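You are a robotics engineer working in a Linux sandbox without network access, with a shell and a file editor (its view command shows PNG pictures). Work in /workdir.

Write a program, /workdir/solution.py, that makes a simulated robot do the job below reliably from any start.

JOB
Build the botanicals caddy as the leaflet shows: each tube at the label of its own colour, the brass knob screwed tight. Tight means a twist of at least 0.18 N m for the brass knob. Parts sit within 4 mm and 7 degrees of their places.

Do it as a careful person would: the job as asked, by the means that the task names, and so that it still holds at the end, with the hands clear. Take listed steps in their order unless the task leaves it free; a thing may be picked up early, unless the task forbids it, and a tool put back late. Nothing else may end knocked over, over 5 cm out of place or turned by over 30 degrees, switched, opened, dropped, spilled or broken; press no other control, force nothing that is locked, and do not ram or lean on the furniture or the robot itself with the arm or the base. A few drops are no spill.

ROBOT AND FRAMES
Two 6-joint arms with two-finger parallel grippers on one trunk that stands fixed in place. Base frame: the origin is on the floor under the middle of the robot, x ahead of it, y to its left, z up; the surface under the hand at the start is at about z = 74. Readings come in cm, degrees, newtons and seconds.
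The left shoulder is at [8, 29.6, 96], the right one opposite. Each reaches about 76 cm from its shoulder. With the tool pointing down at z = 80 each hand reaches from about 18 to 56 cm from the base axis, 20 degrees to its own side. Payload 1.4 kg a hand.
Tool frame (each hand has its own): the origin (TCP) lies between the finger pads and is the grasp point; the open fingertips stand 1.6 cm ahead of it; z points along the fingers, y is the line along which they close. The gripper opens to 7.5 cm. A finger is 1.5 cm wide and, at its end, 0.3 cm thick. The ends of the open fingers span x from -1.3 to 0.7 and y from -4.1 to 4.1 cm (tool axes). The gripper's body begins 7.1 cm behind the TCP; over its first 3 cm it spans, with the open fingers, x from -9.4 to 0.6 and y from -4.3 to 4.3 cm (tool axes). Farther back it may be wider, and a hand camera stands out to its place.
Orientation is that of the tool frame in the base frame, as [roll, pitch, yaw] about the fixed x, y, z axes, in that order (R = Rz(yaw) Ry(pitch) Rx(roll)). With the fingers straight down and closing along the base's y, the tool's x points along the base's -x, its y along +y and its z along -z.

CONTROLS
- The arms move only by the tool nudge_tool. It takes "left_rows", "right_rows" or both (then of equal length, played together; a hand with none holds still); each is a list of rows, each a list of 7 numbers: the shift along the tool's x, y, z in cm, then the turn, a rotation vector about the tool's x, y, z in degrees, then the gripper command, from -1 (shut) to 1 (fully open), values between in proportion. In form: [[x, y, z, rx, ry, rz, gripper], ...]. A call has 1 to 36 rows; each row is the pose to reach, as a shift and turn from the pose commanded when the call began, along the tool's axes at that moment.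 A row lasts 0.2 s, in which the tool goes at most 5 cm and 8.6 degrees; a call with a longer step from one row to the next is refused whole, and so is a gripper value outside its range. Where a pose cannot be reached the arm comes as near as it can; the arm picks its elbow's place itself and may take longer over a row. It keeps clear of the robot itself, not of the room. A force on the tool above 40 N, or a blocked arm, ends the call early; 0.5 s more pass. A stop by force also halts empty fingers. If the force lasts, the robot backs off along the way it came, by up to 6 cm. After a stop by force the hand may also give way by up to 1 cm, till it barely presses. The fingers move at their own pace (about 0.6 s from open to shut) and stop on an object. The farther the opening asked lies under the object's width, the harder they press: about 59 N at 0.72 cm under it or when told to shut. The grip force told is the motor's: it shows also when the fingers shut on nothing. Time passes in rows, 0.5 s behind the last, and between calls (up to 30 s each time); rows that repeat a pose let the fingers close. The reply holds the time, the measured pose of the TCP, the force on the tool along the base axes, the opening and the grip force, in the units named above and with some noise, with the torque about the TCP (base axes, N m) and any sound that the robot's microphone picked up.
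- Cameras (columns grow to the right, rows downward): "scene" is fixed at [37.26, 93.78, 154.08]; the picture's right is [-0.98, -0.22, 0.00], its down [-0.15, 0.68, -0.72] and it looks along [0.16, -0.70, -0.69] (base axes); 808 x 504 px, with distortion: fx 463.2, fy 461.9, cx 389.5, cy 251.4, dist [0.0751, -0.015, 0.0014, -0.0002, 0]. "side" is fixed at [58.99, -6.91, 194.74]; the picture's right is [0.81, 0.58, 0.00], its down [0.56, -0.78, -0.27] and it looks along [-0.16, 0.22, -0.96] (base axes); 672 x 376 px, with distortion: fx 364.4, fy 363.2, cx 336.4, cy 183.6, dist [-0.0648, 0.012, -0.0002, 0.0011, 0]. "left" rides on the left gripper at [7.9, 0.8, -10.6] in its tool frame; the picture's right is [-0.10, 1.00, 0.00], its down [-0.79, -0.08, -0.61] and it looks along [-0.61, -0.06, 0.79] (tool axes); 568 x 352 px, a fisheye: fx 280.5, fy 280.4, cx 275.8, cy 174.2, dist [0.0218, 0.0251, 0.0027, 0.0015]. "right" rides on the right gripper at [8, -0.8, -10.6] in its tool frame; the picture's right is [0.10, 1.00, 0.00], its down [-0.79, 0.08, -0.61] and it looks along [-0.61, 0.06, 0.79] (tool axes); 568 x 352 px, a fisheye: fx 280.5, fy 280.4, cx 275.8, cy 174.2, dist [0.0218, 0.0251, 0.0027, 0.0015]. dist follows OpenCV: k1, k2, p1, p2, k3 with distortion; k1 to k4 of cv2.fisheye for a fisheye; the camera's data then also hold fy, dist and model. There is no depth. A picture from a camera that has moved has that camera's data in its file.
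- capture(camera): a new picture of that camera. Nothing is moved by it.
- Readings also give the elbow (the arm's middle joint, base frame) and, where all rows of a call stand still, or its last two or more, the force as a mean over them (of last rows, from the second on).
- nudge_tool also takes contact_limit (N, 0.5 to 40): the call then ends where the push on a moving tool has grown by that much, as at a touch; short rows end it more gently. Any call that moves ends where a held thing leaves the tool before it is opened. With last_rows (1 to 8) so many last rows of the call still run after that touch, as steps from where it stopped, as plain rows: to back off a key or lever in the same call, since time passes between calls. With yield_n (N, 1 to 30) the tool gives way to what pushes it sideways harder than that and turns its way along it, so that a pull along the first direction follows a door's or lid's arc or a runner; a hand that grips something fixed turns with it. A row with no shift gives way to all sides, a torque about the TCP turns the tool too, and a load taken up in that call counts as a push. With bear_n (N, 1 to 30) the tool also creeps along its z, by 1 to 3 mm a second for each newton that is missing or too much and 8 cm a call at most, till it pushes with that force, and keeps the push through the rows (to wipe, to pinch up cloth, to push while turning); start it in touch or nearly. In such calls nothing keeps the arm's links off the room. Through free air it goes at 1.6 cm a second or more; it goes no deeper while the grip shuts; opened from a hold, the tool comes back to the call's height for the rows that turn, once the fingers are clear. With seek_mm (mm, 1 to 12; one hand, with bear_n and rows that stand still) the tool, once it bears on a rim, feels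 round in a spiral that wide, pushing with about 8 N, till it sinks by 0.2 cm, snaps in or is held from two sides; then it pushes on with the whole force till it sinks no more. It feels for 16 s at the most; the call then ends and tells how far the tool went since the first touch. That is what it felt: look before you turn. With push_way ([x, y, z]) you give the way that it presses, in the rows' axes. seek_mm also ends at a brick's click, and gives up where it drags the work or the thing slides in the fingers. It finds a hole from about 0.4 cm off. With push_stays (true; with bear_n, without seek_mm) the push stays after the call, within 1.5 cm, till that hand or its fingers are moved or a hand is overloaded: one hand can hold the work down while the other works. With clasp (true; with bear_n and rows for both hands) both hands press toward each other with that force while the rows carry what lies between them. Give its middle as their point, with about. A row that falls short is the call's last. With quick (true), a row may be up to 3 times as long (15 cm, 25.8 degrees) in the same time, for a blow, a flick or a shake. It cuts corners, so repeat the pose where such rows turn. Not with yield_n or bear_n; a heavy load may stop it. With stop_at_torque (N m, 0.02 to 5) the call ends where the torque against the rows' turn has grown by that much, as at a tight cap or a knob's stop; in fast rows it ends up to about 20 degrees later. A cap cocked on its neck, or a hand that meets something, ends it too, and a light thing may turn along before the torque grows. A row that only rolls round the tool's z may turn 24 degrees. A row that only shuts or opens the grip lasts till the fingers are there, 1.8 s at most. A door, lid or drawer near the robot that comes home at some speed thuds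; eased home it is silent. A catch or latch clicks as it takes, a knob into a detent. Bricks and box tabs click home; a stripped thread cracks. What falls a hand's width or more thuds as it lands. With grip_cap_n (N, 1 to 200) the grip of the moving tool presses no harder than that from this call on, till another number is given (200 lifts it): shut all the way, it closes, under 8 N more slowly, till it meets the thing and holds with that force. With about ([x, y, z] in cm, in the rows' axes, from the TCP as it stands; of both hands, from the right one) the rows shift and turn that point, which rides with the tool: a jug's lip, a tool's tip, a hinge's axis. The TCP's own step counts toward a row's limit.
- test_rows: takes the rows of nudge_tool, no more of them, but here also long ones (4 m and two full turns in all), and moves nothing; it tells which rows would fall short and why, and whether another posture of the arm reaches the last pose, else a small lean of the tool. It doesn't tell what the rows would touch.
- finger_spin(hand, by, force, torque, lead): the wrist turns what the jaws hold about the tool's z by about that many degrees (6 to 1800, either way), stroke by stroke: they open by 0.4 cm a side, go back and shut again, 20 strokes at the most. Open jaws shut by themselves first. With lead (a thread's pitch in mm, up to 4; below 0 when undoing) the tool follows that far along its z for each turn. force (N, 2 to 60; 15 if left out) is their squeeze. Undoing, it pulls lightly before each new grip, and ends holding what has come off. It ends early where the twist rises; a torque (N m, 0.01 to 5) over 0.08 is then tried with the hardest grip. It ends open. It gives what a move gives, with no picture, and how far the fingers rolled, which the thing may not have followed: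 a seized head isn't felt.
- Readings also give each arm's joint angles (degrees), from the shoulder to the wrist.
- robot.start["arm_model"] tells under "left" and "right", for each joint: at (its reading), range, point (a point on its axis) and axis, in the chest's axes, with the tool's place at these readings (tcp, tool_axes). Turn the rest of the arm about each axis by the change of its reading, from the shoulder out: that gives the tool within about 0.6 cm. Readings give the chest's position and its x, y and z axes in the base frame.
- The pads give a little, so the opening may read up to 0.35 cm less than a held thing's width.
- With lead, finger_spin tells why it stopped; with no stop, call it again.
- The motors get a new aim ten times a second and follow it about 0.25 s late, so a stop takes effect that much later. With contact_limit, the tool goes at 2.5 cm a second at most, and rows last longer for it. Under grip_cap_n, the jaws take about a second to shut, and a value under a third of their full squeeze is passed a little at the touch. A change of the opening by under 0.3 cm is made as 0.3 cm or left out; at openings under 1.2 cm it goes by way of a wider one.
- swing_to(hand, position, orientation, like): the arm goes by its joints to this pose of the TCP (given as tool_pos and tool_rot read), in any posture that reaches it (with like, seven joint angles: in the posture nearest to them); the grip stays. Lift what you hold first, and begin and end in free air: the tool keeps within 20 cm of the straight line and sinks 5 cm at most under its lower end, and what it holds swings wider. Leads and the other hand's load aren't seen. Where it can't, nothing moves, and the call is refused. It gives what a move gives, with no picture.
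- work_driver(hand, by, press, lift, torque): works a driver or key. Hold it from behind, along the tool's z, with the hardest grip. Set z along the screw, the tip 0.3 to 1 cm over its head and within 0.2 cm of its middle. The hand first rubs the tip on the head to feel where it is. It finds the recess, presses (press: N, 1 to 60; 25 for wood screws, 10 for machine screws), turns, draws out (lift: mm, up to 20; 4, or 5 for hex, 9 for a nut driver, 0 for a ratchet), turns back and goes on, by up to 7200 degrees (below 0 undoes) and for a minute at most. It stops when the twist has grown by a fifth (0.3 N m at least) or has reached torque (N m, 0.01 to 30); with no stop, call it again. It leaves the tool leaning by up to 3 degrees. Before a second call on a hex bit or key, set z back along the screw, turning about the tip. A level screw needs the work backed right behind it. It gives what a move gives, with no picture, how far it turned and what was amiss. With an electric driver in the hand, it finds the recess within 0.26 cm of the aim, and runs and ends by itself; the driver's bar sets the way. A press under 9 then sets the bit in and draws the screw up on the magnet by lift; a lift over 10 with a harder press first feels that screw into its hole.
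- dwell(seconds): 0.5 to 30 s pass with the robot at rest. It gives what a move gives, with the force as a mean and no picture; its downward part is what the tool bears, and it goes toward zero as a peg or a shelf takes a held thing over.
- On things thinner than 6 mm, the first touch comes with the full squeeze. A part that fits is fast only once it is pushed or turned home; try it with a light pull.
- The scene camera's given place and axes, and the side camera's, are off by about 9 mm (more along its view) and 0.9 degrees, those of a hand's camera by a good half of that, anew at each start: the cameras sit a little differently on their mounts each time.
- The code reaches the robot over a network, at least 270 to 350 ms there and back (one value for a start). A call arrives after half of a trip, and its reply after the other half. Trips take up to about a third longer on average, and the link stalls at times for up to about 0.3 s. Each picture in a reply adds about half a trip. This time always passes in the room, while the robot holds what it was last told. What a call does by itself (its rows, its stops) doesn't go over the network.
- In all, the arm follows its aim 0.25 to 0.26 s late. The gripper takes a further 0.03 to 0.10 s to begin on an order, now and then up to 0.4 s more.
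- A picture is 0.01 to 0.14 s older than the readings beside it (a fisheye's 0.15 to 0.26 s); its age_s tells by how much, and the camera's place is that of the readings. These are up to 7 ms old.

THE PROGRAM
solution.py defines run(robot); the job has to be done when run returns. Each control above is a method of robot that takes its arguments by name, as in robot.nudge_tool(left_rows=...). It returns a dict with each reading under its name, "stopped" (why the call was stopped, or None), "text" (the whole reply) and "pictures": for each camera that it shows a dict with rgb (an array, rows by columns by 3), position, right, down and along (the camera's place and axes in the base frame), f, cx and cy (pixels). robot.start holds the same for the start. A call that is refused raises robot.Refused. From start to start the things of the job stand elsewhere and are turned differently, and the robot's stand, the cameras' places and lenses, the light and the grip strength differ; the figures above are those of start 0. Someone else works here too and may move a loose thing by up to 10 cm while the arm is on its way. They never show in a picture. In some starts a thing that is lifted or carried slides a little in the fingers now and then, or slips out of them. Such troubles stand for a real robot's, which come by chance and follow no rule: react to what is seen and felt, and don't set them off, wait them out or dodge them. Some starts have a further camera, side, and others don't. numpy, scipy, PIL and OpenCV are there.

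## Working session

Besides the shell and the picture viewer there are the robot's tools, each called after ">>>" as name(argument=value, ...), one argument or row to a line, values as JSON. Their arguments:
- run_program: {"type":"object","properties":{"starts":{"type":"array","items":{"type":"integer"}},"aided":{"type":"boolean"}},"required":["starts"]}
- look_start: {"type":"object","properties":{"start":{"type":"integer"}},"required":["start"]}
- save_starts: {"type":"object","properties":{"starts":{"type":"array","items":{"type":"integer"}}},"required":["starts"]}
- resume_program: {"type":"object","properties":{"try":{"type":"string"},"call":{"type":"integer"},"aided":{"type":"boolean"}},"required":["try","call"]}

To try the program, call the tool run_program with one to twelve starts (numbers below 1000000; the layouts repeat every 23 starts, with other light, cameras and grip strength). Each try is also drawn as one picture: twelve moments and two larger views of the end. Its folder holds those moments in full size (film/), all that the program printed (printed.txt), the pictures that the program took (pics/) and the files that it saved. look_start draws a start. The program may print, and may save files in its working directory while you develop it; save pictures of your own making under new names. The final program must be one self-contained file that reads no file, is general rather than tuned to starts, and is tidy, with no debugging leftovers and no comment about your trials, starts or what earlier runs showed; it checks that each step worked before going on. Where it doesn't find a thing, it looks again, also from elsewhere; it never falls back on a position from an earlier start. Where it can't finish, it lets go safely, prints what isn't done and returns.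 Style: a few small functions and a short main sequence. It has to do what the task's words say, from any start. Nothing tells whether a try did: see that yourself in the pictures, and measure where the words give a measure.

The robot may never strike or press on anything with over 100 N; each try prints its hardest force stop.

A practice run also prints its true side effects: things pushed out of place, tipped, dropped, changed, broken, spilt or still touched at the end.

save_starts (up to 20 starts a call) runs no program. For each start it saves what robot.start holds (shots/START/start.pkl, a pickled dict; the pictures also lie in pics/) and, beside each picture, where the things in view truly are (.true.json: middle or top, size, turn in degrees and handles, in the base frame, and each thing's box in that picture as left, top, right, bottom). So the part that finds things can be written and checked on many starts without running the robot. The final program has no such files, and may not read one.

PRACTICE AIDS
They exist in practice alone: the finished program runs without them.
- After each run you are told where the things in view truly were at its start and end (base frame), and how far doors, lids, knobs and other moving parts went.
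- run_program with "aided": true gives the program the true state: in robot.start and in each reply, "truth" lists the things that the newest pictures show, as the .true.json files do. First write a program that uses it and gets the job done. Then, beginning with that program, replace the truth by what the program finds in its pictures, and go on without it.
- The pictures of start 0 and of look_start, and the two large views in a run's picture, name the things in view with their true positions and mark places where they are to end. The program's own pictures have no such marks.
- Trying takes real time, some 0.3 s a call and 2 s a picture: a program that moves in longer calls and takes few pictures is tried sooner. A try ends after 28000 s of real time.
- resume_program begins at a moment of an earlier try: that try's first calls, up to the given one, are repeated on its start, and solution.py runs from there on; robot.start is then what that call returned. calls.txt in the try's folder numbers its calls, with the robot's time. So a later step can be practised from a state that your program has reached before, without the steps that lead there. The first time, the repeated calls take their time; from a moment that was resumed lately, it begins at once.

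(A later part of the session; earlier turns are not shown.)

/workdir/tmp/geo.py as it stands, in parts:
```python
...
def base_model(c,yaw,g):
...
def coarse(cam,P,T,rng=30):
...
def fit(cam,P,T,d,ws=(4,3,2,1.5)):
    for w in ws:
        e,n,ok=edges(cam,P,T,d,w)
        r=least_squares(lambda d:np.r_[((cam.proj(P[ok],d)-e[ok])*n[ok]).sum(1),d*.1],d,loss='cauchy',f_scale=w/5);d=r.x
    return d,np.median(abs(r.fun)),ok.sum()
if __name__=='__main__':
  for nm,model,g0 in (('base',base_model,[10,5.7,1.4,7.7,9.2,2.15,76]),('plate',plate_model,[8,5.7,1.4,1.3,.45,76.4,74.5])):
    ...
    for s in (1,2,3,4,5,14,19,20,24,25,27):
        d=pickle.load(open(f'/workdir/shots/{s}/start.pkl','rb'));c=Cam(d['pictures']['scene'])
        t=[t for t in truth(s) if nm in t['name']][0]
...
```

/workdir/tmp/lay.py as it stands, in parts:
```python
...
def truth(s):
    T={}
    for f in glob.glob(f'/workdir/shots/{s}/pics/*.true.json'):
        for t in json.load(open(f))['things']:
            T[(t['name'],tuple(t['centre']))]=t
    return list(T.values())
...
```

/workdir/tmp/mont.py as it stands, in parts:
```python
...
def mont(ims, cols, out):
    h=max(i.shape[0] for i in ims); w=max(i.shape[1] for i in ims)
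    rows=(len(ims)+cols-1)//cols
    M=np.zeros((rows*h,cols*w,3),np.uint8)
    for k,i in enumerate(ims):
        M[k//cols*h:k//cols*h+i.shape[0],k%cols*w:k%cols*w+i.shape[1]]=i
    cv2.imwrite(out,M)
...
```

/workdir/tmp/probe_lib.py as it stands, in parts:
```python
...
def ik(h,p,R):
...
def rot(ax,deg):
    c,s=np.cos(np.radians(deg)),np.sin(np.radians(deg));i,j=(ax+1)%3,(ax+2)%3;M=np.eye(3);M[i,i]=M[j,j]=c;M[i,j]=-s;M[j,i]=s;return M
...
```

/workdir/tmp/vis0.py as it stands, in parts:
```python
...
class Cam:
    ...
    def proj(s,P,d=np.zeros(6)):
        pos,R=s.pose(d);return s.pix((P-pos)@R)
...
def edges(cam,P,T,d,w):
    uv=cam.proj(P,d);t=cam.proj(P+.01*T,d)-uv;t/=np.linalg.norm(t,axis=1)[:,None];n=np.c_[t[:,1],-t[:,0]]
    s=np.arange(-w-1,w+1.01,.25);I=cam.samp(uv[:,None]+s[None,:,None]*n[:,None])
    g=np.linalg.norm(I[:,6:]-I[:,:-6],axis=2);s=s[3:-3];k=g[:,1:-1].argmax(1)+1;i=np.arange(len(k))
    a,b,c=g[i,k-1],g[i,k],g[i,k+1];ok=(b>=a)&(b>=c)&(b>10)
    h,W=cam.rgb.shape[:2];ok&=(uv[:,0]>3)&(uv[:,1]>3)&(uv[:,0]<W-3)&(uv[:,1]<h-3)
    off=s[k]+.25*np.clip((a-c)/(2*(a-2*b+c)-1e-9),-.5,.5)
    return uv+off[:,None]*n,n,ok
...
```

>>> run_program(
  starts=[1,2,3,4],
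  aided=true,
)

```text
start 1: the program crashed; ended at 252 s after 178 calls; force stops 0; side effects: none; picture: runs/005_start1/film.png
truly, at the start (base frame, cm): marble caddy base middle [48.1, 4.8, 81.1], turned -90.0 degrees; walnut sleeve middle [66.1, 24.4, 76.1], turned -111.0 degrees; walnut sleeve middle [32.7, 28.9, 76.1], turned 119.0 degrees; bamboo guide plate middle [48.9, 28.8, 75.2], turned -78.0 degrees; blue-capped pea flower tube middle [35.6, -22.6, 79.8], turned -152.0 degrees; red-capped hibiscus tube middle [54.7, -19.8, 79.8], turned -103.0 degrees; yellow-capped chamomile tube middle [39.0, -18.1, 79.8], turned -134.0 degrees; purple-capped lavender tube middle [54.4, -14.2, 79.8], turned -85.0 degrees; green-capped mint tube middle [42.4, -13.6, 79.8], turned -116.0 degrees; pink-capped rose tube middle [32.3, -27.0, 79.8], turned -107.0 degrees; orange-capped calendula tube middle [54.9, -25.4, 79.8], turned -58.0 degrees; brass knob middle [63.0, 37.2, 75.8], turned 131.0 degrees; bamboo tube holder middle [37.3, -20.3, 75.3], turned -127.0 degrees; bamboo tube holder middle [54.7, -19.8, 75.3], turned -87.0 degrees; leaflet middle [72.8, -6.3, 87.3], turned -88.0 degrees
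truly, at the end (base frame, cm): marble caddy base middle [48.1, 4.8, 81.1], turned -90.0 degrees; walnut sleeve middle [66.1, 24.4, 76.1], turned -111.0 degrees; walnut sleeve middle [32.7, 28.9, 76.1], turned 119.0 degrees; bamboo guide plate middle [48.9, 28.8, 75.2], turned -78.0 degrees; blue-capped pea flower tube middle [35.6, -22.6, 79.8], turned -152.0 degrees; red-capped hibiscus tube middle [54.7, -19.8, 79.8], turned -103.0 degrees; yellow-capped chamomile tube middle [39.0, -18.1, 79.8], turned -134.0 degrees; purple-capped lavender tube middle [54.4, -14.2, 79.8], turned -85.0 degrees; green-capped mint tube middle [42.4, -13.6, 79.8], turned -116.0 degrees; pink-capped rose tube middle [32.3, -27.0, 79.8], turned -107.0 degrees; orange-capped calendula tube middle [54.9, -25.4, 79.8], turned -58.0 degrees; brass knob middle [63.0, 37.2, 75.8], turned 131.0 degrees; bamboo tube holder middle [54.7, -19.8, 75.3], turned -87.0 degrees; leaflet middle [72.8, -6.3, 87.3], turned -88.0 degrees; bamboo tube holder middle [37.3, -20.3, 75.3], turned -127.0 degrees
t: 3.9
left_tool_pos: [27.92, 41.98, 97.01]
left_tool_rot: [179.7, -0.4, -180.0]
left_force: [-0.3, -0.3, -0.2]
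left_moment: [0.02, 0.03, 0.03]
left_width: 7.49
left_finger_force: 0.1
left_joint angles: [-24.3, 4.0, 0.0, 102.8, 73.5, 90.5, -24.2]
left_elbow: [9.48, 31.6, 122.29]
right_tool_pos: [36.57, -21.18, 96.03]
right_tool_rot: [179.6, 0.1, 180.0]
right_force: [-0.4, -0.2, -0.1]
right_moment: [-0.01, -0.04, 0.02]
right_width: 7.49
right_finger_force: 0.0
right_joint angles: [14.0, 19.4, 0.0, 86.2, 74.2, 89.7, 14.0]
right_elbow: [16.4, -27.4, 120.91]
chest position: [0.01, 0.01, 95.98]
chest axes: [[1.0, 0.0, 0.0], [0.0, 1.0, 0.0], [0.0, 0.0, 1.0]]
t: 7.5
left_tool_pos: [27.91, 41.99, 97.01]
left_tool_rot: [179.7, -0.4, -179.9]
left_force: [0.2, -0.3, -0.4]
left_moment: [0.04, 0.01, 0.02]
left_width: 7.49
left_finger_force: 0.1
left_joint angles: [-24.3, 4.0, 0.0, 102.8, 73.5, 90.5, -24.2]
left_elbow: [9.48, 31.6, 122.29]
right_tool_pos: [28.08, -41.96, 96.95]
right_tool_rot: [-179.7, -0.4, 179.8]
right_force: [2.6, -0.5, 1.4]
right_moment: [0.01, 0.03, -0.02]
right_width: 7.49
right_finger_force: 0.1
right_joint angles: [-24.1, 4.3, 0.0, 102.6, 73.4, 90.4, -23.9]
right_elbow: [9.62, -31.59, 122.3]
chest position: [0.01, 0.01, 95.98]
chest axes: [[1.0, 0.0, 0.0], [0.0, 1.0, 0.0], [0.0, 0.0, 1.0]]
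Traceback (most recent call last):
  File "solution.py", line 95, in run
    jgo(A,*fk(A.h,q+sgn*np.array([3,3,-3,3,3,3])),'away');jgo(A,*fk(A.h,q),'dither%g'%am,am)
                                                          ~~~^^^^^^^^^^^^^^^^^^^^^^^^^^^^^^^
  File "solution.py", line 72, in jgo
    return rows(s,P+[P[-1]],tag)
  File "solution.py", line 58, in rows
    o=s.r.nudge_tool(**{s.h+'_rows':np.array(rw).tolist()},**kw);s.cp,s.cR=poses[-1];s.upd(o)
Refused: row 4 steps farther than a row can; nothing moved

start 2: the program ran to its end; ended at 353 s after 232 calls; force stops 0; side effects: none; picture: runs/005_start2/film.png
truly, at the start (base frame, cm): marble caddy base middle [52.3, -1.7, 81.1], turned -90.0 degrees; walnut sleeve middle [42.1, 36.6, 76.1], turned -78.0 degrees; walnut sleeve middle [55.2, 39.4, 76.1], turned 154.0 degrees; bamboo guide plate middle [48.7, 23.5, 75.2], turned -78.0 degrees; blue-capped pea flower tube middle [36.5, -25.9, 79.8], turned -108.0 degrees; red-capped hibiscus tube middle [49.6, -26.5, 79.8], turned -96.0 degrees; yellow-capped chamomile tube middle [35.8, -20.4, 79.8], turned -90.0 degrees; purple-capped lavender tube middle [48.7, -21.0, 79.8], turned -78.0 degrees; green-capped mint tube middle [35.1, -14.8, 79.8], turned -72.0 degrees; pink-capped rose tube middle [37.2, -31.5, 79.8], turned -63.0 degrees; orange-capped calendula tube middle [50.6, -32.1, 79.8], turned -51.0 degrees; brass knob middle [69.9, 39.9, 75.8], turned 51.0 degrees; bamboo tube holder middle [36.2, -23.1, 75.3], turned -83.0 degrees; bamboo tube holder middle [49.6, -26.5, 75.3], turned -80.0 degrees; bamboo valve holder middle [-12.0, -58.7, 75.1], turned 180.0 degrees
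truly, at the end (base frame, cm): marble caddy base middle [52.3, -1.7, 81.1], turned -90.0 degrees; walnut sleeve middle [42.1, 36.6, 76.1], turned -78.0 degrees; walnut sleeve middle [55.2, 39.4, 76.1], turned 154.0 degrees; bamboo guide plate middle [48.7, 23.5, 75.2], turned -78.0 degrees; blue-capped pea flower tube middle [36.5, -25.9, 79.8], turned -108.0 degrees; red-capped hibiscus tube middle [49.6, -26.5, 79.8], turned -96.0 degrees; yellow-capped chamomile tube middle [35.8, -20.4, 79.8], turned -90.0 degrees; purple-capped lavender tube middle [48.7, -21.0, 79.8], turned -78.0 degrees; green-capped mint tube middle [35.1, -14.8, 79.8], turned -72.0 degrees; pink-capped rose tube middle [37.2, -31.5, 79.8], turned -63.0 degrees; orange-capped calendula tube middle [50.6, -32.1, 79.8], turned -51.0 degrees; brass knob middle [69.9, 39.9, 75.8], turned 51.0 degrees; bamboo tube holder middle [36.2, -23.1, 75.3], turned -83.0 degrees; bamboo tube holder middle [49.6, -26.5, 75.3], turned -80.0 degrees
t: 4.2
left_tool_pos: [28.0, 42.06, 96.94]
left_tool_rot: [179.7, -0.6, -180.0]
left_force: [2.4, 0.3, 1.3]
left_moment: [0.05, 0.06, 0.0]
left_width: 7.49
left_finger_force: 0.1
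left_joint angles: [-24.2, 4.4, 0.0, 102.5, 73.5, 90.6, -24.2]
left_elbow: [9.7, 31.71, 122.29]
right_tool_pos: [23.91, -48.97, 99.2]
right_tool_rot: [-179.2, -0.1, 179.8]
right_force: [0.3, 0.4, -0.1]
right_moment: [-0.02, -0.01, -0.01]
right_width: 7.49
right_finger_force: 0.1
right_joint angles: [-40.0, 4.1, 0.0, 97.7, 77.8, 90.7, -39.8]
right_elbow: [8.98, -32.51, 122.3]
chest position: [0.0, -0.0, 96.02]
chest axes: [[1.0, 0.0, 0.0], [0.0, 1.0, 0.0], [0.0, 0.0, 1.0]]
t: 7.0
left_tool_pos: [27.99, 42.06, 96.94]
left_tool_rot: [179.7, -0.6, -180.0]
left_force: [2.9, 0.5, 0.4]
left_moment: [0.06, 0.06, 0.02]
left_width: 7.49
left_finger_force: 0.1
left_joint angles: [-24.2, 4.4, 0.0, 102.5, 73.5, 90.6, -24.2]
left_elbow: [9.7, 31.62, 122.31]
right_tool_pos: [27.97, -42.15, 97.07]
right_tool_rot: [180.0, -0.3, -179.9]
right_force: [-0.6, -0.1, 0.3]
right_moment: [0.0, 0.0, 0.0]
right_width: 7.49
right_finger_force: 0.1
right_joint angles: [-24.7, 4.2, 0.0, 102.4, 73.6, 90.1, -24.7]
right_elbow: [9.6, -31.6, 122.3]
chest position: [0.0, -0.0, 96.02]
chest axes: [[1.0, 0.0, 0.0], [0.0, 1.0, 0.0], [0.0, 0.0, 1.0]]

start 3: the program ran to its end; ended at 325 s after 232 calls; force stops 0; side effects: none; picture: runs/005_start3/film.png
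truly, at the start (base frame, cm): marble caddy base middle [57.7, 0.4, 81.1], turned 87.0 degrees; walnut sleeve middle [42.4, 48.2, 76.1], turned 169.0 degrees; walnut sleeve middle [63.2, 36.9, 76.1], turned 17.0 degrees; bamboo guide plate middle [43.6, 26.0, 75.2], turned 7.0 degrees; blue-capped pea flower tube middle [40.1, -21.8, 79.8], turned -96.0 degrees; red-capped hibiscus tube middle [55.1, -22.8, 79.8], turned -120.0 degrees; yellow-capped chamomile tube middle [38.3, -16.5, 79.8], turned -78.0 degrees; purple-capped lavender tube middle [56.5, -17.4, 79.8], turned -102.0 degrees; green-capped mint tube middle [36.5, -11.2, 79.8], turned -60.0 degrees; pink-capped rose tube middle [41.9, -27.1, 79.8], turned -51.0 degrees; orange-capped calendula tube middle [53.8, -28.3, 79.8], turned -75.0 degrees; brass knob middle [61.7, 19.7, 75.8], turned -46.0 degrees; bamboo tube holder middle [39.2, -19.2, 75.3], turned -71.0 degrees
truly, at the end (base frame, cm): marble caddy base middle [57.7, 0.4, 81.1], turned 87.0 degrees; walnut sleeve middle [42.4, 48.2, 76.1], turned 169.0 degrees; walnut sleeve middle [63.2, 36.9, 76.1], turned 17.0 degrees; bamboo guide plate middle [43.6, 26.0, 75.2], turned 7.0 degrees; blue-capped pea flower tube middle [40.1, -21.8, 79.8], turned -96.0 degrees; red-capped hibiscus tube middle [55.1, -22.8, 79.8], turned -120.0 degrees; yellow-capped chamomile tube middle [38.3, -16.5, 79.8], turned -78.0 degrees; purple-capped lavender tube middle [56.5, -17.4, 79.8], turned -102.0 degrees; green-capped mint tube middle [36.5, -11.2, 79.8], turned -60.0 degrees; pink-capped rose tube middle [41.9, -27.1, 79.8], turned -51.0 degrees; orange-capped calendula tube middle [53.8, -28.3, 79.8], turned -75.0 degrees; brass knob middle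 [61.7, 19.7, 75.8], turned -46.0 degrees; bamboo tube holder middle [39.2, -19.2, 75.3], turned -71.0 degrees; bamboo tube holder middle [55.1, -22.8, 75.3], turned -104.0 degrees
t: 2.3
left_tool_pos: [27.97, 42.26, 96.91]
left_tool_rot: [179.9, -0.7, -179.9]
left_force: [1.4, 0.7, -0.1]
left_moment: [0.01, 0.04, -0.05]
left_width: 7.51
left_finger_force: 0.1
left_joint angles: [-24.7, 4.7, 0.0, 102.3, 73.6, 90.4, -24.6]
left_elbow: [9.8, 31.71, 122.29]
right_tool_pos: [25.22, -47.68, 98.55]
right_tool_rot: [-179.3, 0.1, 179.8]
right_force: [0.4, -0.1, -0.3]
right_moment: [0.02, -0.03, -0.02]
right_width: 7.51
right_finger_force: 0.1
right_joint angles: [-36.5, 4.6, 0.0, 98.5, 76.4, 90.6, -36.3]
right_elbow: [9.3, -32.39, 122.3]
chest position: [-0.01, 0.01, 95.99]
chest axes: [[1.0, 0.0, 0.0], [0.0, 1.0, 0.0], [0.0, 0.0, 1.0]]
t: 4.7
left_tool_pos: [27.97, 42.25, 96.91]
left_tool_rot: [179.9, -0.7, -180.0]
left_force: [1.2, 2.2, 1.7]
left_moment: [0.04, 0.04, -0.02]
left_width: 7.51
left_finger_force: 0.0
left_joint angles: [-24.6, 4.7, 0.0, 102.3, 73.6, 90.4, -24.6]
left_elbow: [9.8, 31.71, 122.29]
right_tool_pos: [27.91, -42.22, 97.02]
right_tool_rot: [179.8, -0.5, -179.8]
right_force: [1.8, -1.8, 0.6]
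right_moment: [-0.02, 0.0, 0.04]
right_width: 7.51
right_finger_force: 0.0
right_joint angles: [-24.8, 4.4, 0.0, 102.4, 73.8, 90.1, -25.1]
right_elbow: [9.7, -31.71, 122.31]
chest position: [-0.01, 0.01, 95.99]
chest axes: [[1.0, 0.0, 0.0], [0.0, 1.0, 0.0], [0.0, 0.0, 1.0]]

start 4: the program ran to its end; ended at 334 s after 232 calls; force stops 0; side effects: none; picture: runs/005_start4/film.png
truly, at the start (base frame, cm): marble caddy base middle [49.2, -1.2, 81.1], turned -88.0 degrees; walnut sleeve middle [54.7, 17.3, 76.1], turned -64.0 degrees; walnut sleeve middle [35.6, 38.3, 76.1], turned 80.0 degrees; bamboo guide plate middle [34.3, 22.2, 75.2], turned -66.0 degrees; blue-capped pea flower tube middle [40.8, -31.4, 79.8], turned -116.0 degrees; red-capped hibiscus tube middle [52.3, -27.6, 79.8], turned -114.0 degrees; yellow-capped chamomile tube middle [40.9, -25.8, 79.8], turned -98.0 degrees; purple-capped lavender tube middle [53.1, -22.1, 79.8], turned -96.0 degrees; green-capped mint tube middle [41.0, -20.2, 79.8], turned -80.0 degrees; pink-capped rose tube middle [40.7, -37.0, 79.8], turned -71.0 degrees; orange-capped calendula tube middle [51.5, -33.1, 79.8], turned -69.0 degrees; brass knob middle [43.8, 42.4, 75.8], turned 107.0 degrees; bamboo tube holder middle [40.9, -28.6, 75.3], turned -91.0 degrees
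truly, at the end (base frame, cm): marble caddy base middle [49.2, -1.2, 81.1], turned -88.0 degrees; walnut sleeve middle [54.7, 17.3, 76.1], turned -64.0 degrees; walnut sleeve middle [35.6, 38.3, 76.1], turned 80.0 degrees; bamboo guide plate middle [34.3, 22.2, 75.2], turned -66.0 degrees; blue-capped pea flower tube middle [40.8, -31.4, 79.8], turned -116.0 degrees; red-capped hibiscus tube middle [52.3, -27.6, 79.8], turned -114.0 degrees; yellow-capped chamomile tube middle [40.9, -25.8, 79.8], turned -98.0 degrees; purple-capped lavender tube middle [53.1, -22.1, 79.8], turned -96.0 degrees; green-capped mint tube middle [41.0, -20.2, 79.8], turned -80.0 degrees; pink-capped rose tube middle [40.7, -37.0, 79.8], turned -71.0 degrees; orange-capped calendula tube middle [51.5, -33.1, 79.8], turned -69.0 degrees; brass knob middle [43.8, 42.4, 75.8], turned 107.0 degrees; bamboo tube holder middle [40.9, -28.6, 75.3], turned -91.0 degrees; bamboo tube holder middle [52.3, -27.6, 75.3], turned -98.0 degrees
t: 2.1
left_tool_pos: [28.17, 42.01, 97.0]
left_tool_rot: [179.6, -0.3, 179.9]
left_force: [3.1, 0.6, 1.8]
left_moment: [0.01, -0.01, 0.03]
left_width: 7.5
left_finger_force: 0.0
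left_joint angles: [-24.1, 4.4, 0.0, 102.4, 73.3, 90.4, -24.2]
left_elbow: [9.7, 31.59, 122.29]
right_tool_pos: [22.87, -50.23, 101.25]
right_tool_rot: [-179.4, -0.1, 179.9]
right_force: [0.7, -0.2, 0.2]
right_moment: [-0.01, -0.01, 0.0]
right_width: 7.5
right_finger_force: 0.1
right_joint angles: [-43.3, 4.7, 0.0, 92.3, 82.7, 90.5, -43.2]
right_elbow: [9.0, -32.9, 122.31]
chest position: [0.01, -0.01, 95.99]
chest axes: [[1.0, 0.0, 0.0], [0.0, 1.0, 0.0], [0.0, 0.0, 1.0]]
t: 4.8
left_tool_pos: [28.16, 42.01, 96.99]
left_tool_rot: [179.7, -0.3, 179.9]
left_force: [1.5, 1.2, 1.0]
left_moment: [0.06, 0.04, 0.06]
left_width: 7.5
left_finger_force: 0.1
left_joint angles: [-24.1, 4.4, 0.0, 102.4, 73.3, 90.4, -24.2]
left_elbow: [9.7, 31.59, 122.29]
right_tool_pos: [28.0, -42.07, 96.89]
right_tool_rot: [179.9, -0.4, -179.9]
right_force: [1.4, -1.0, -0.4]
right_moment: [0.01, 0.01, 0.03]
right_width: 7.5
right_finger_force: 0.1
right_joint angles: [-24.5, 4.3, 0.0, 102.7, 73.4, 90.1, -24.7]
right_elbow: [9.6, -31.68, 122.3]
chest position: [0.01, -0.01, 95.99]
chest axes: [[1.0, 0.0, 0.0], [0.0, 1.0, 0.0], [0.0, 0.0, 1.0]]
```

```bash
cd /workdir; ls runs; python3 - <<'E'
import sys;sys.path.insert(0,'tmp')
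from probe_lib import *
np.set_printoptions(suppress=True,precision=2,linewidth=170)
for s in (2,3):
  k=0
  for i,l in enumerate(pickle.load(open(f'runs/005_start{s}/log.pkl','rb'))):
    o=l['o'];h=l['h']
    if l['kind']=='go' and h=='left' and (l['tag'] in('back','dither1','dither1.5') or (l['tag']=='step' and s==2)):
        p=np.array(o[h+'_tool_pos']);q=np.array(o[h+'_joint angles'])[[0,1,3,4,5,6]];qc=ik(h,l['cp'],l['cR'])
        if l['tag']=='back':q0=qc
        if l['tag']=='step':
            k+=1
            if k>26: continue
        print(s,l['tag'],'qerr',(q-q0).round(1),'perr',p-l['cp'], (qc-q0)[0].round(1))
E
```

```text
003_start1
004_start1
005_start1
005_start2
005_start3
005_start4
2 back qerr [ 0.4  0.1  1.3 -0.3  0.4  0.3] perr [-0.34 -0.01 -0.56] 0.0
2 back qerr [-0.2 -1.1  0.6 -0.3 -0.3 -0.2] perr [0.02 0.06 0.63] 0.0
2 back qerr [ 0.6  1.8 -1.2  0.8  0.4  0.4] perr [-0.19 -0.32 -0.79] 0.0
2 back qerr [-0.3 -0.9  0.3 -0.3 -0.5 -0.3] perr [0.09 0.06 0.58] 0.0
2 dither1 qerr [-0.  -0.   1.5 -0.6 -0.3 -0.1] perr [-0.24  0.11 -0.64] 0.0
2 dither1.5 qerr [ 0.2 -0.2  0.8 -0.2  0.1  0.2] perr [-0.2  -0.07 -0.14] 0.0
2 dither1 qerr [-0.2 -0.6  1.5 -0.7  0.1 -0.2] perr [-0.05  0.25 -0.15] 0.0
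2 dither1.5 qerr [-0.  -0.5  2.  -1.   0.1  0. ] perr [-0.19  0.14 -0.4 ] 0.0
2 dither1 qerr [-0.1 -0.3  0.9 -0.2  0.  -0.1] perr [-0.16  0.19 -0.09] 0.0
2 dither1.5 qerr [ 0.2 -1.2  1.8 -0.7  0.   0.1] perr [-0.26  0.03  0.23] 0.0
2 dither1 qerr [-0.  -0.5  1.1 -0.4  0.  -0.2] perr [-0.16  0.11 -0.03] 0.0
2 dither1.5 qerr [-0.1 -0.1  1.  -0.6 -0.1 -0.2] perr [-0.01  0.09 -0.36] 0.0
2 step qerr [-0.1 -0.1  1.  -0.6 -0.1 -0.2] perr [-0.02  0.09 -0.36] 0.0
2 step qerr [-0.  -0.   1.1 -0.4 -0.1 -0.2] perr [-0.07  0.21 -0.37] 0.2
2 step qerr [-0.  -0.1  1.2 -0.4  0.  -0.2] perr [-0.02  0.24 -0.29] 0.4
2 step qerr [ 0.5 -0.   1.1 -0.4  0.3  0.1] perr [-0.08  0.12 -0.22] 0.6
2 step qerr [ 0.5 -0.1  1.2 -0.4  0.3  0.2] perr [ 0.01  0.19 -0.16] 0.8
2 step qerr [0.7 0.1 0.6 0.2 0.5 0.8] perr [-0.09  0.18  0.04] 1.0
2 step qerr [0.8 0.1 0.6 0.2 0.5 0.8] perr [-0.06  0.17  0.1 ] 1.2
2 step qerr [1.2 0.1 0.6 0.5 0.9 0.9] perr [-0.14  0.18  0.19] 1.4
2 step qerr [1.2 0.1 0.6 0.5 0.9 1. ] perr [-0.09  0.22  0.24] 1.6
2 step qerr [1.6 0.1 0.5 0.7 1.3 1.2] perr [-0.13  0.21  0.33] 1.8
2 step qerr [1.6 0.1 0.5 0.7 1.3 1.3] perr [-0.07  0.24  0.39] 2.0
2 step qerr [1.6 0.1 0.5 0.7 1.3 1.3] perr [-0.14  0.17  0.34] 1.8
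2 step qerr [1.6 0.4 0.  0.9 1.3 1.3] perr [-0.15  0.07  0.24] 1.6
2 step qerr [ 1.4  0.5 -0.2  0.7  1.3  1.3] perr [-0.08  0.01  0.21] 1.4
2 step qerr [ 1.3  0.5 -0.2  0.8  1.3  1.3] perr [-0.14 -0.02  0.15] 1.2
2 step qerr [ 1.3  0.5 -0.2  0.7  1.3  1.3] perr [-0.24 -0.07  0.11] 1.0
2 step qerr [ 1.2  0.4 -0.1  0.5  1.1  1.2] perr [-0.21 -0.18  0.01] 0.8
2 step qerr [0.9 0.4 0.  0.4 1.  1. ] perr [-0.17 -0.1  -0.08] 0.6
2 step qerr [0.8 0.4 0.  0.4 1.  0.8] perr [-0.2  -0.08 -0.14] 0.4
2 step qerr [ 0.5  0.4  1.  -0.1  0.5  0.7] perr [-0.35  0.03 -0.58] 0.2
2 step qerr [ 0.5  0.3  1.  -0.1  0.5  0.7] perr [-0.42 -0.06 -0.61] 0.0
2 step qerr [ 0.1 -0.2  1.9 -1.   0.2  0. ] perr [-0.29 -0.   -0.62] -0.2
2 step qerr [-0.1 -0.3  1.9 -1.   0.  -0.1] perr [-0.29 -0.02 -0.68] -0.4
2 step qerr [-0.2 -0.3  1.9 -1.   0.  -0.2] perr [-0.34 -0.02 -0.74] -0.6
2 step qerr [-0.6 -0.3  1.9 -1.  -0.7 -0.4] perr [-0.34  0.05 -0.81] -0.8
2 step qerr [-0.6 -0.3  1.9 -1.  -0.7 -0.4] perr [-0.42 -0.03 -0.86] -1.0
3 back qerr [ 0.3  1.  -0.7  0.6  0.3  0.1] perr [-0.05 -0.16 -0.35] 0.0
3 back qerr [-0.2 -0.7  0.8 -0.7 -0.2 -0.3] perr [-0.04  0.15  0.07] 0.0
3 back qerr [ 0.3  1.  -0.4  0.3  0.1  0.2] perr [-0.1  -0.16 -0.51] 0.0
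3 back qerr [-0.3 -0.5  0.6 -0.4 -0.3 -0.3] perr [-0.02  0.23  0.04] 0.0
3 dither1 qerr [ 0.1 -0.1  0.4 -0.1  0.   0.1] perr [-0.17  0.08 -0.14] 0.0
3 dither1.5 qerr [ 0.1 -0.1  0.1 -0.2 -0.1  0.1] perr [-0.05 -0.01 -0.06] 0.0
3 dither1 qerr [ 0.1  0.   0.1  0.  -0.1  0. ] perr [-0.11 -0.07 -0.1 ] 0.0
3 dither1.5 qerr [ 0.1  0.   0.  -0.1  0.1  0.1] perr [ 0.01 -0.   -0.02] 0.0
3 dither1 qerr [-0.   0.1  0.1 -0.2 -0.1 -0.1] perr [-0.05  0.03 -0.16] 0.0
3 dither1.5 qerr [ 0.1  0.2 -0.2  0.1  0.   0.1] perr [-0.01 -0.04 -0.05] 0.0
3 dither1 qerr [-0.   0.4 -0.1  0.1  0.   0.1] perr [-0.02 -0.02 -0.2 ] 0.0
3 dither1.5 qerr [ 0.1  0.3 -0.1 -0.2  0.  -0.1] perr [ 0.06 -0.09 -0.17] 0.0
```

```bash
cd /workdir/tmp; cat > cal1.py <<'E'
from geo import *
from probe_lib import ik,fk,rot
GB=[10,5.8,1.45,7.8,9.3,2.2,76];GP=[7.98,5.8,1.47,1.25,.45,76.4,74.6]
def gmask(cam,h):
    m=np.zeros(cam.rgb.shape[:2],np.uint8);dx=0 if h=='left' else -8
    for P in ([(205,125),(222,135),(228,352),(85,352),(85,255)],[(345,120),(370,115),(505,245),(505,352),(345,352)],[(150,290),(285,290),(285,260),(400,255),(400,352),(150,352)]):
        cv2.fillPoly(m,[np.array(P)+[dx,0]],1)
    return m
def scene_model(s,cam):
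    T=truth(s);b=[t for t in T if 'base' in t['name']][0];p=[t for t in T if 'plate' in t['name']][0]
    L=[base_model(b['centre'],b['yaw'],GB)]
    c=np.array(b['centre']);v=c-cam.pos;v=np.array([-v[1],v[0],0]);v/=np.linalg.norm(v)
    for sg in(1,-1):
        P=c+sg*.4*v+np.zeros((14,3));P[:,2]=np.linspace(77,87.6,14);L.append((P,0*P+[0,0,1]))
    return np.vstack([l[0] for l in L]),np.vstack([l[1] for l in L])
def vis(cam,P,d,m):
    uv=np.round(cam.proj(P,d)).astype(int);h,w=m.shape
    ok=(uv[:,0]>2)&(uv[:,1]>2)&(uv[:,0]<w-2)&(uv[:,1]<h-2);ok[ok]=m[uv[ok,1],uv[ok,0]]==0;return ok
if __name__=='__main__':
  out=[];ims=[]
  for s in (1,2,3,4):
    for l in pickle.load(open(f'../runs/005_start{s}/log.pkl','rb')):
        h=l['h']
        if l['kind']=='go': last=l;continue
        cam=Cam(l['o']['pictures'][h]);P,T=scene_model(s,cam);m=gmask(cam,h)
        ok=vis(cam,P,np.zeros(6),m);d=coarse(cam,P[ok],T[ok],24)
        ok=vis(cam,P,d,m);d,r,n=fit(cam,P[ok],T[ok],d,(6,5,4,3,3,2,1.5,1.5))
        e,nn,k=edges(cam,P[ok],T[ok],d,1.5)
        pic={a:b for a,b in cam.p.items() if a!='rgb'}
        out.append(dict(s=s,h=h,tag=l['tag'],d=d,r=r,o={a:b for a,b in last['o'].items()},cp=last['cp'],cR=last['cR'],pic=pic,P=P[ok][k],e=e[k],n=nn[k]))
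        if len(out)%24==3:
            im=cv2.resize(cam.rgb[...,::-1],None,fx=2,fy=2,interpolation=cv2.INTER_CUBIC)
            for u in cam.proj(P[ok],d):cv2.circle(im,tuple(np.round(u*2+.5).astype(int)),1,(0,255,0),-1)
            ims.append(im[:450,280:860])
  pickle.dump(out,open('cal1.pkl','wb'));mont(ims[:6],3,'a.png')
  for s in (1,2,3,4):
    for h in ('left','right'):
        D=np.array([o['d'] for o in out if o['s']==s and o['h']==h]);print(s,h,np.median(D,0),np.median(abs(D-np.median(D,0)),0)*1.5,np.percentile([o['r'] for o in out if o['s']==s and o['h']==h],[50,90,100]))
E
time python3 cal1.py
```

```text
1 left [ 0.906 -0.763  0.379  3.628 -0.009 -4.931] [0.114 0.561 0.281 0.519 0.361 0.236] [0.272 0.34  0.446]
1 right [-0.226 -0.052  0.616 -2.791 -1.553  1.315] [0.276 0.193 0.295 0.078 0.605 0.365] [0.163 0.179 0.19 ]
2 left [-0.266  0.431  0.075 -0.284  1.043  1.008] [0.112 0.072 0.228 0.427 0.498 0.228] [0.176 0.197 0.216]
2 right [-0.616  0.115 -0.374 -1.273 -0.666  0.957] [0.093 0.178 0.227 0.31  0.166 0.191] [0.16  0.209 0.214]
3 left [ 0.467  0.144  0.314  2.008 -3.261 -4.134] [0.418 0.321 0.279 0.523 0.842 0.407] [0.167 0.189 0.215]
3 right [-1.124 -0.022  0.626  0.072 -2.342 -0.594] [0.156 0.277 0.131 0.457 0.11  0.227] [0.149 0.167 0.179]
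4 left [-0.277 -0.925 -0.803 -0.791 -3.178 -1.626] [0.131 0.231 0.099 0.137 0.34  0.203] [0.193 0.215 0.229]
4 right [-0.149 -0.178 -0.506 -1.164 -1.474  1.881] [0.179 0.121 0.193 0.4   0.229 0.16 ] [0.226 0.258 0.303]
real	0m46.031s
user	0m45.491s
sys	0m0.595s
```

View /workdir/tmp/a.png

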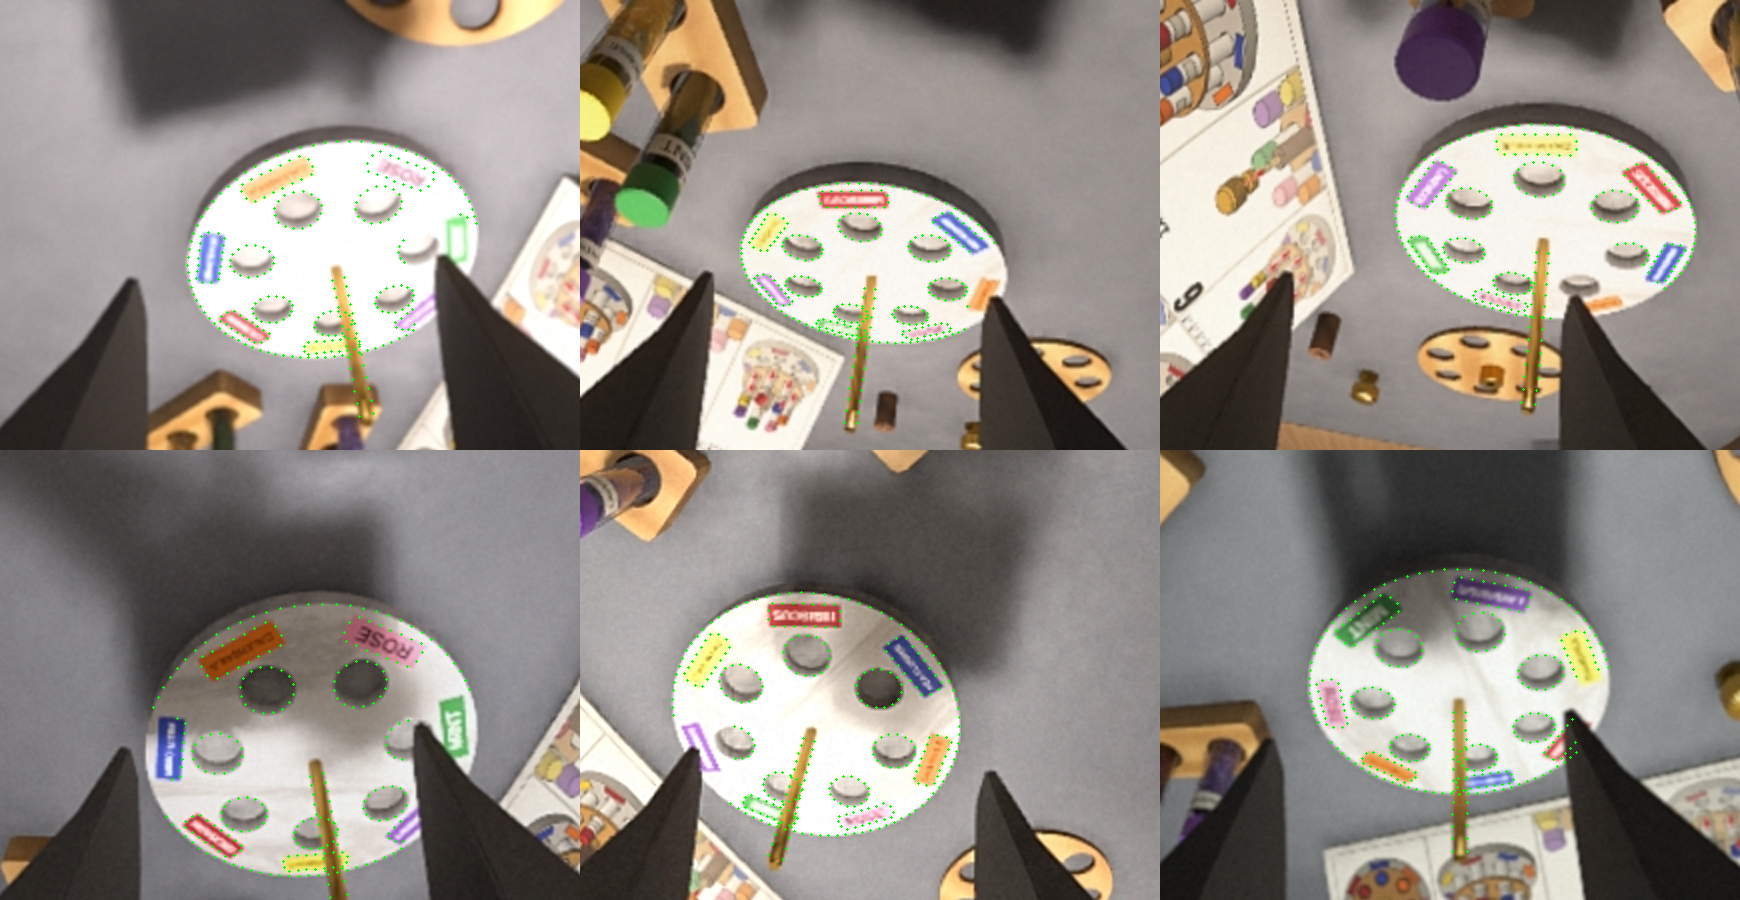

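```bash
cd /workdir/tmp; cat > cal2.py <<'E'
from geo import *
from probe_lib import ik,fk,rot
out=pickle.load(open('cal1.pkl','rb'))
def chain(h,q):
    sg=1 if h=='left' else -1
    p=np.array([6,30*sg,96.]);R=np.eye(3);P=[];A=[];Rs=[]
    for ax,s,a,l in ((2,-sg,q[0],(2,0,0)),(1,1,q[1],(0,0,26.4)),(1,1,q[2]-13.78,(0,0,25.22)),(1,1,q[3]+13.78,(0,0,7.4)),(0,-sg,(q[4]-90),(0,0,0)),(2,-sg,q[5],(4.4,0,16.65))):
        P.append(p);A.append(s*R[:,ax]);R=R@rot(ax,s*a);p=p+R@l;Rs.append(R)
    return p,R,np.array(P),np.array(A),Rs
for o in out:
    h=o['h'];r=o['o'];p=np.array(r[h+'_tool_pos']);R=Ro.from_euler('xyz',r[h+'_tool_rot'],degrees=True).as_matrix()
    q=ik(h,p,R);_,_,P,A,Rs=chain(h,q);cam=Cam(dict(o['pic'],rgb=np.zeros((2,2,3))))
    J=np.vstack([np.radians(np.cross(A,cam.pos-P).T),A.T])
    Z=np.zeros((3,3));M=np.block([[R,Z],[Z,R]])
    ms=[(P[1]+P[2])/2,(P[2]+P[3])/2,P[4],P[4]+R@[0,0,7]];w=[1.4,1,.5,.7];first=[1,2,3,5]
    tau=np.array([sum(w[k]*np.cross(ms[k]-P[j],[0,0,-.098])@A[j] for k in range(4) if first[k]>=j) for j in range(6)])
    lag=ik(h,o['cp'],o['cR'])-q
    B=np.block([[np.eye(3),np.radians(np.cross(np.eye(3),cam.pos-[50,0,76]).T)],[Z,np.eye(3)]])
    o['F']=dict(off=J*2,mount=M*.5,base=B[:,[0,1,5]]*[.03,.03,.3],sag=J*tau*[.2,.2,.2,1,1,1],play=J*np.tanh(lag/.1)*.3,lag=J*lag*.3,sin=np.hstack([J*np.sin(np.radians(q)),J*np.cos(np.radians(q))])*1,stand=B*.5,
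       gplay=J*np.tanh(tau/.05)*.3,len=np.vstack([np.array([Rs[1][:,2],Rs[2][:,2],Rs[3][:,2]]).T,Z])*.2)
    o['tau']=tau;o['q']=q;o['lag']=lag;o['J']=J
    f=lambda d:((cam.proj(o['P'],d)-o['e'])*o['n']).sum(1)
    G=np.array([(f(o['d']+1e-3*e)-f(o['d']))/1e-3 for e in np.eye(6)]).T
    o['W']=np.linalg.cholesky(G.T@G/len(G)).T/.1;o['cam']=cam;o['p']=p
def run(keys,show=False):
    res=[]
    for s in (1,2,3,4):
      b=np.array([t for t in truth(s) if 'base' in t['name']][0]['centre']);b[2]=88.2
      for h in ('left','right'):
        O=[o for o in out if o['s']==s and o['h']==h]
        A=np.vstack([o['W']@np.hstack([o['F'][k] for k in keys]) for o in O]);y=np.concatenate([o['W']@o['d'] for o in O])
        x=np.linalg.solve(A.T@A+np.eye(A.shape[1]),A.T@y)
        E=np.array([o['d']-np.hstack([o['F'][k] for k in keys])@x for o in O])
        tip=np.array([e[:3]+np.cross(np.radians(e[3:]),b-o['cam'].pos) for e,o in zip(E,O)])
        res.append('%.2f/%.1f'%(np.sqrt(((A@x-y)**2).sum()/len(O))*.1,10*np.sqrt((tip**2).sum(1).mean())))
        if show:print(s,h,x.round(1))
    print(keys,'px/mm',' '.join(res))
if __name__=='__main__':
  K=['off','mount','base']
  run(['mount','stand']);run(K,1)
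  for k in ('sag','play','lag','sin','stand','gplay','len'):run(K+[k])
  run(K+['sag','play'],1);run(K+['sag','play','gplay','sin','stand'])
  for o in out:
    if o['tag']=='back' and o['s'] in(2,3):print(o['s'],o['h'],o['d'].round(2),o['lag'].round(1))
E
python3 cal2.py
```

```text
['mount', 'stand'] px/mm 1.61/4.8 1.63/6.2 1.14/3.9 0.83/2.8 1.30/4.1 1.35/4.9 1.43/4.6 0.64/1.5
1 left [ 0.4  0.5 -0.3  0.8  1.1 -2.2 -1.5 -1.2 -0.3 -0.6 -0.7  0.4  7.  -4.7 -0.5]
1 right [ 0.4  0.1  0.1  0.2  1.1 -0.9  0.3 -0.1 -1.7  0.4 -0.2 -0.7  5.3  3.9 -2.3]
2 left [-0.5  0.2  0.1  0.1 -0.8  0.8  0.2 -0.4 -0.8 -1.9 -0.6  0.6 -2.5  2.2 -3.6]
2 right [ 0.2  0.2 -0.1 -0.   0.5 -0.8  1.2  0.2 -0.1 -0.6  0.4 -0.2  0.1  0.4 -2.5]
3 left [ 0.4  0.4 -0.4 -0.6  0.5 -2.3 -0.4 -0.  -1.1 -1.8 -1.5  0.5 -5.5  3.4  2.5]
3 right [ 0.5  0.1 -0.1 -0.6  0.7  0.3  1.8  0.1 -2.5  0.4 -1.1 -0.2 -2.3 -1.4 -1.6]
4 left [  0.5   0.3  -0.3  -1.    0.3  -0.9   0.3  -0.5   1.1  -1.   -2.    0.4 -11.2   7.1   4.2]
4 right [ 0.  -0.1  0.2 -0.1  0.1 -1.   0.8  0.6  0.7  1.6 -1.1 -0.2  2.3  1.5  0.4]
['off', 'mount', 'base'] px/mm 1.22/3.7 0.62/1.9 0.54/1.4 0.58/1.5 0.60/1.8 0.59/1.7 0.77/2.0 0.63/1.5
['off', 'mount', 'base', 'sag'] px/mm 1.20/3.6 0.60/1.6 0.51/1.3 0.57/1.4 0.52/1.3 0.54/1.5 0.64/1.4 0.60/1.4
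['off', 'mount', 'base', 'play'] px/mm 1.00/3.5 0.39/1.4 0.28/1.0 0.44/1.2 0.22/0.9 0.27/1.1 0.46/1.6 0.37/1.2
['off', 'mount', 'base', 'lag'] px/mm 1.03/3.6 0.38/1.3 0.36/1.1 0.44/1.3 0.27/1.1 0.36/1.3 0.46/1.7 0.40/1.2
['off', 'mount', 'base', 'sin'] px/mm 1.01/3.4 0.53/1.5 0.49/1.2 0.50/1.2 0.50/1.2 0.50/1.2 0.62/1.4 0.53/1.3
['off', 'mount', 'base', 'stand'] px/mm 1.14/3.6 0.54/1.7 0.50/1.2 0.55/1.5 0.55/1.6 0.55/1.5 0.64/1.4 0.57/1.4
['off', 'mount', 'base', 'gplay'] px/mm 1.21/3.6 0.62/1.9 0.54/1.4 0.58/1.5 0.59/1.8 0.59/1.7 0.76/2.1 0.63/1.5
['off', 'mount', 'base', 'len'] px/mm 1.18/3.7 0.60/1.8 0.52/1.4 0.57/1.4 0.53/1.4 0.52/1.3 0.64/1.7 0.60/1.3
1 left [ 0.4  0.4 -2.5  0.8  1.1 -2.2 -1.4 -1.2  0.  -0.5 -0.3  0.3  3.3 -2.2 -0.4  0.   0.1  4.7 -0.6 -1.4  0.  -0.7 -0.2 -0.1 -0.1 -0.2 -0.3]
1 right [ 0.4 -0.1 -0.1 -0.1  1.2 -0.8  0.2  0.1 -1.6  0.4  0.2 -0.1  3.2  2.3 -0.9  0.   0.2  0.7  0.2 -0.9  0.  -0.5 -0.1 -0.  -0.1 -0.1 -0.2]
2 left [-0.4 -0.3  0.   0.1 -0.8  0.6  0.2 -0.4 -0.6 -1.9 -0.2  0.2  0.   0.4 -3.1  0.   0.3  0.6  0.1  0.2  0.  -0.3 -0.1  0.1  0.1  0.   0.4]
2 right [ 0.2 -0.1  0.7 -0.5  0.5 -0.4  1.   0.7 -0.6 -0.2  0.6 -0.3  1.4  1.  -0.1  0.   0.2 -0.7  0.1  0.3  0.  -0.5 -0.2 -0.   0.  -0.2  0.3]
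3 left [ 0.5 -0.6  0.3 -0.9  0.6 -2.3 -0.6  0.2 -0.5 -1.5 -0.7  0.6 -2.1  1.1  2.8  0.   0.5  0.   0.3  1.4 -0.  -0.5 -0.1 -0.1 -0.1 -0.2 -0. ]
3 right [ 0.3 -0.8  0.4 -0.9  0.6  0.2  1.6  0.1 -1.7  0.1 -0.5  0.2 -2.3 -1.4 -0.9  0.   0.5 -0.   0.5  1.3 -0.  -0.5 -0.1 -0.1 -0.  -0.3 -0.2]
4 left [ 0.5 -1.5  1.1 -1.5  0.3 -0.9 -0.2 -0.5  1.6 -0.8 -0.5  0.3 -2.1  0.9  4.   0.   0.9 -0.6  0.4  2.2 -0.  -0.5 -0.1 -0.   0.  -0.1  0.2]
4 right [ 0.1 -0.4  0.1 -0.6  0.2 -0.8  0.6  0.7  0.1  1.7 -0.2 -0.3  0.6  0.2  1.6  0.   0.3  1.1 -0.3 -1.9  0.  -0.6 -0.3 -0.2 -0.1 -0.3 -0.4]
['off', 'mount', 'base', 'sag', 'play'] px/mm 0.97/3.4 0.34/1.2 0.25/0.8 0.42/1.2 0.16/0.5 0.23/0.8 0.33/0.8 0.29/0.9
['off', 'mount', 'base', 'sag', 'play', 'gplay', 'sin', 'stand'] px/mm 0.78/3.0 0.17/0.8 0.19/0.5 0.29/0.8 0.10/0.3 0.17/0.5 0.26/0.6 0.17/0.6
2 left [-0.28  0.47 -0.16 -0.76  0.66  1.04] [-0.4 -0.1 -1.2  0.3 -0.4 -0.3]
2 left [-0.23  0.7  -0.1  -0.91  0.62  1.28] [ 0.2  1.2 -0.6  0.3  0.3  0.2]
2 left [-0.28  0.43 -0.12 -0.63  0.65  1.05] [-0.6 -1.7  1.2 -0.8 -0.4 -0.5]
2 left [-0.26  0.69 -0.16 -0.97  0.62  1.29] [ 0.3  1.1 -0.5  0.4  0.4  0.3]
2 right [-0.77  0.2  -0.51 -1.06 -0.82  1.16] [-0.3 -0.8  0.4 -0.2 -0.5 -0.4]
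2 right [-0.65  0.11 -0.43 -0.98 -0.78  0.82] [ 0.4  0.4 -0.4  0.4  0.4  0.5]
2 right [-0.73  0.24 -0.46 -1.12 -0.78  1.14] [-0.2 -0.7  0.3 -0.1 -0.4 -0.5]
2 right [-0.62  0.12 -0.47 -1.   -0.78  0.89] [ 0.2  0.5 -0.5  0.4  0.3  0.2]
3 left [ 0.47 -0.06  0.5   2.33 -3.61 -3.92] [-0.3 -1.   0.8 -0.7 -0.2 -0.2]
3 left [ 0.56  0.11  0.57  2.36 -3.59 -3.58] [ 0.2  0.7 -0.8  0.7  0.2  0.3]
3 left [ 0.46 -0.03  0.52  2.34 -3.58 -3.93] [-0.3 -1.   0.4 -0.3 -0.1 -0.2]
3 left [ 0.57  0.15  0.59  2.36 -3.57 -3.63] [ 0.3  0.5 -0.6  0.3  0.3  0.3]
3 right [-1.08  0.19  0.63 -0.17 -2.47 -0.29] [-0.4 -1.1  0.5 -0.4 -0.4 -0.4]
3 right [-0.94 -0.03  0.67 -0.   -2.4  -0.48] [ 0.3  1.1 -1.2  0.8  0.2  0.3]
3 right [-1.07  0.16  0.66 -0.09 -2.39 -0.37] [-0.2 -0.7  0.1 -0.3 -0.3 -0.2]
3 right [-0.99 -0.03  0.66  0.01 -2.42 -0.59] [ 0.4  0.8 -0.5  0.3  0.5  0.4]
```

```bash
cd /workdir/tmp; cat > lag.py <<'E'
from probe_lib import *
import matplotlib
E
python3 -c "import matplotlib; print(matplotlib.__version__)"; cat > lag.py <<'E'
from probe_lib import *
import cv2
def chain(h,q):
    sg=1 if h=='left' else -1
    p=np.array([6,30*sg,96.]);R=np.eye(3);P=[];A=[]
    for ax,s,a,l in ((2,-sg,q[0],(2,0,0)),(1,1,q[1],(0,0,26.4)),(1,1,q[2]-13.78,(0,0,25.22)),(1,1,q[3]+13.78,(0,0,7.4)),(0,-sg,(q[4]-90),(0,0,0)),(2,-sg,q[5],(4.4,0,16.65))):
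        P.append(p);A.append(s*R[:,ax]);R=R@rot(ax,s*a);p=p+R@l
    return p,R,np.array(P),np.array(A)
im=np.full((6*170,1500,3),255,np.uint8)
for col,s in enumerate((2,3)):
  D=[]
  for l in pickle.load(open(f'../runs/005_start{s}/log.pkl','rb')):
    o=l['o'];h=l['h']
    if l['kind']=='go' and h=='left':
        q=ik(h,np.array(o[h+'_tool_pos']),Ro.from_euler('xyz',o[h+'_tool_rot'],degrees=True).as_matrix());qc=ik(h,l['cp'],l['cR'])
        p,R,P,A=chain(h,q);tau=np.cross(A,p-P)@o[h+'_force']/100+A@o[h+'_moment']
        D.append(np.r_[qc-q,np.degrees(tau/[80,80,80,10,10,10])])
  D=np.array(D);print(s,q.round(0),[np.polyfit(D[:,j],D[:,6+j],1).round(2) for j in range(6)])
  for j in range(6):
    y0=j*170+85
    for g in(-1,0,1):cv2.line(im,(col*750,y0+g*30),(col*750+740,y0+g*30),(200,200,200))
    for k,c in((j,(255,0,0)),(6+j,(0,0,255))):
        cv2.polylines(im,[np.int32(np.c_[col*750+np.arange(len(D))*8,y0-30*D[:,k]])],False,c)
cv2.imwrite('a.png',im)
E
python3 lag.py
```

```text
2 [-24.   5. 102.  74.  90. -25.] [array([-0.3 , -0.01]), array([ 0.29, -0.04]), array([-0.37, -0.36]), array([ 4.12, -2.07]), array([ 0.19, -0.03]), array([ 0.28, -0.02])]
3 [-24.   5. 102.  73.  90. -24.] [array([-0.49, -0.06]), array([0.36, 0.11]), array([-0.98, -0.08]), array([ 6.03, -0.41]), array([0.81, 0.13]), array([-0.8 , -0.08])]Traceback (most recent call last):
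  File "<string>", line 1, in <module>
    import matplotlib; print(matplotlib.__version__)
    ^^^^^^^^^^^^^^^^^
ModuleNotFoundError: No module named 'matplotlib'
```

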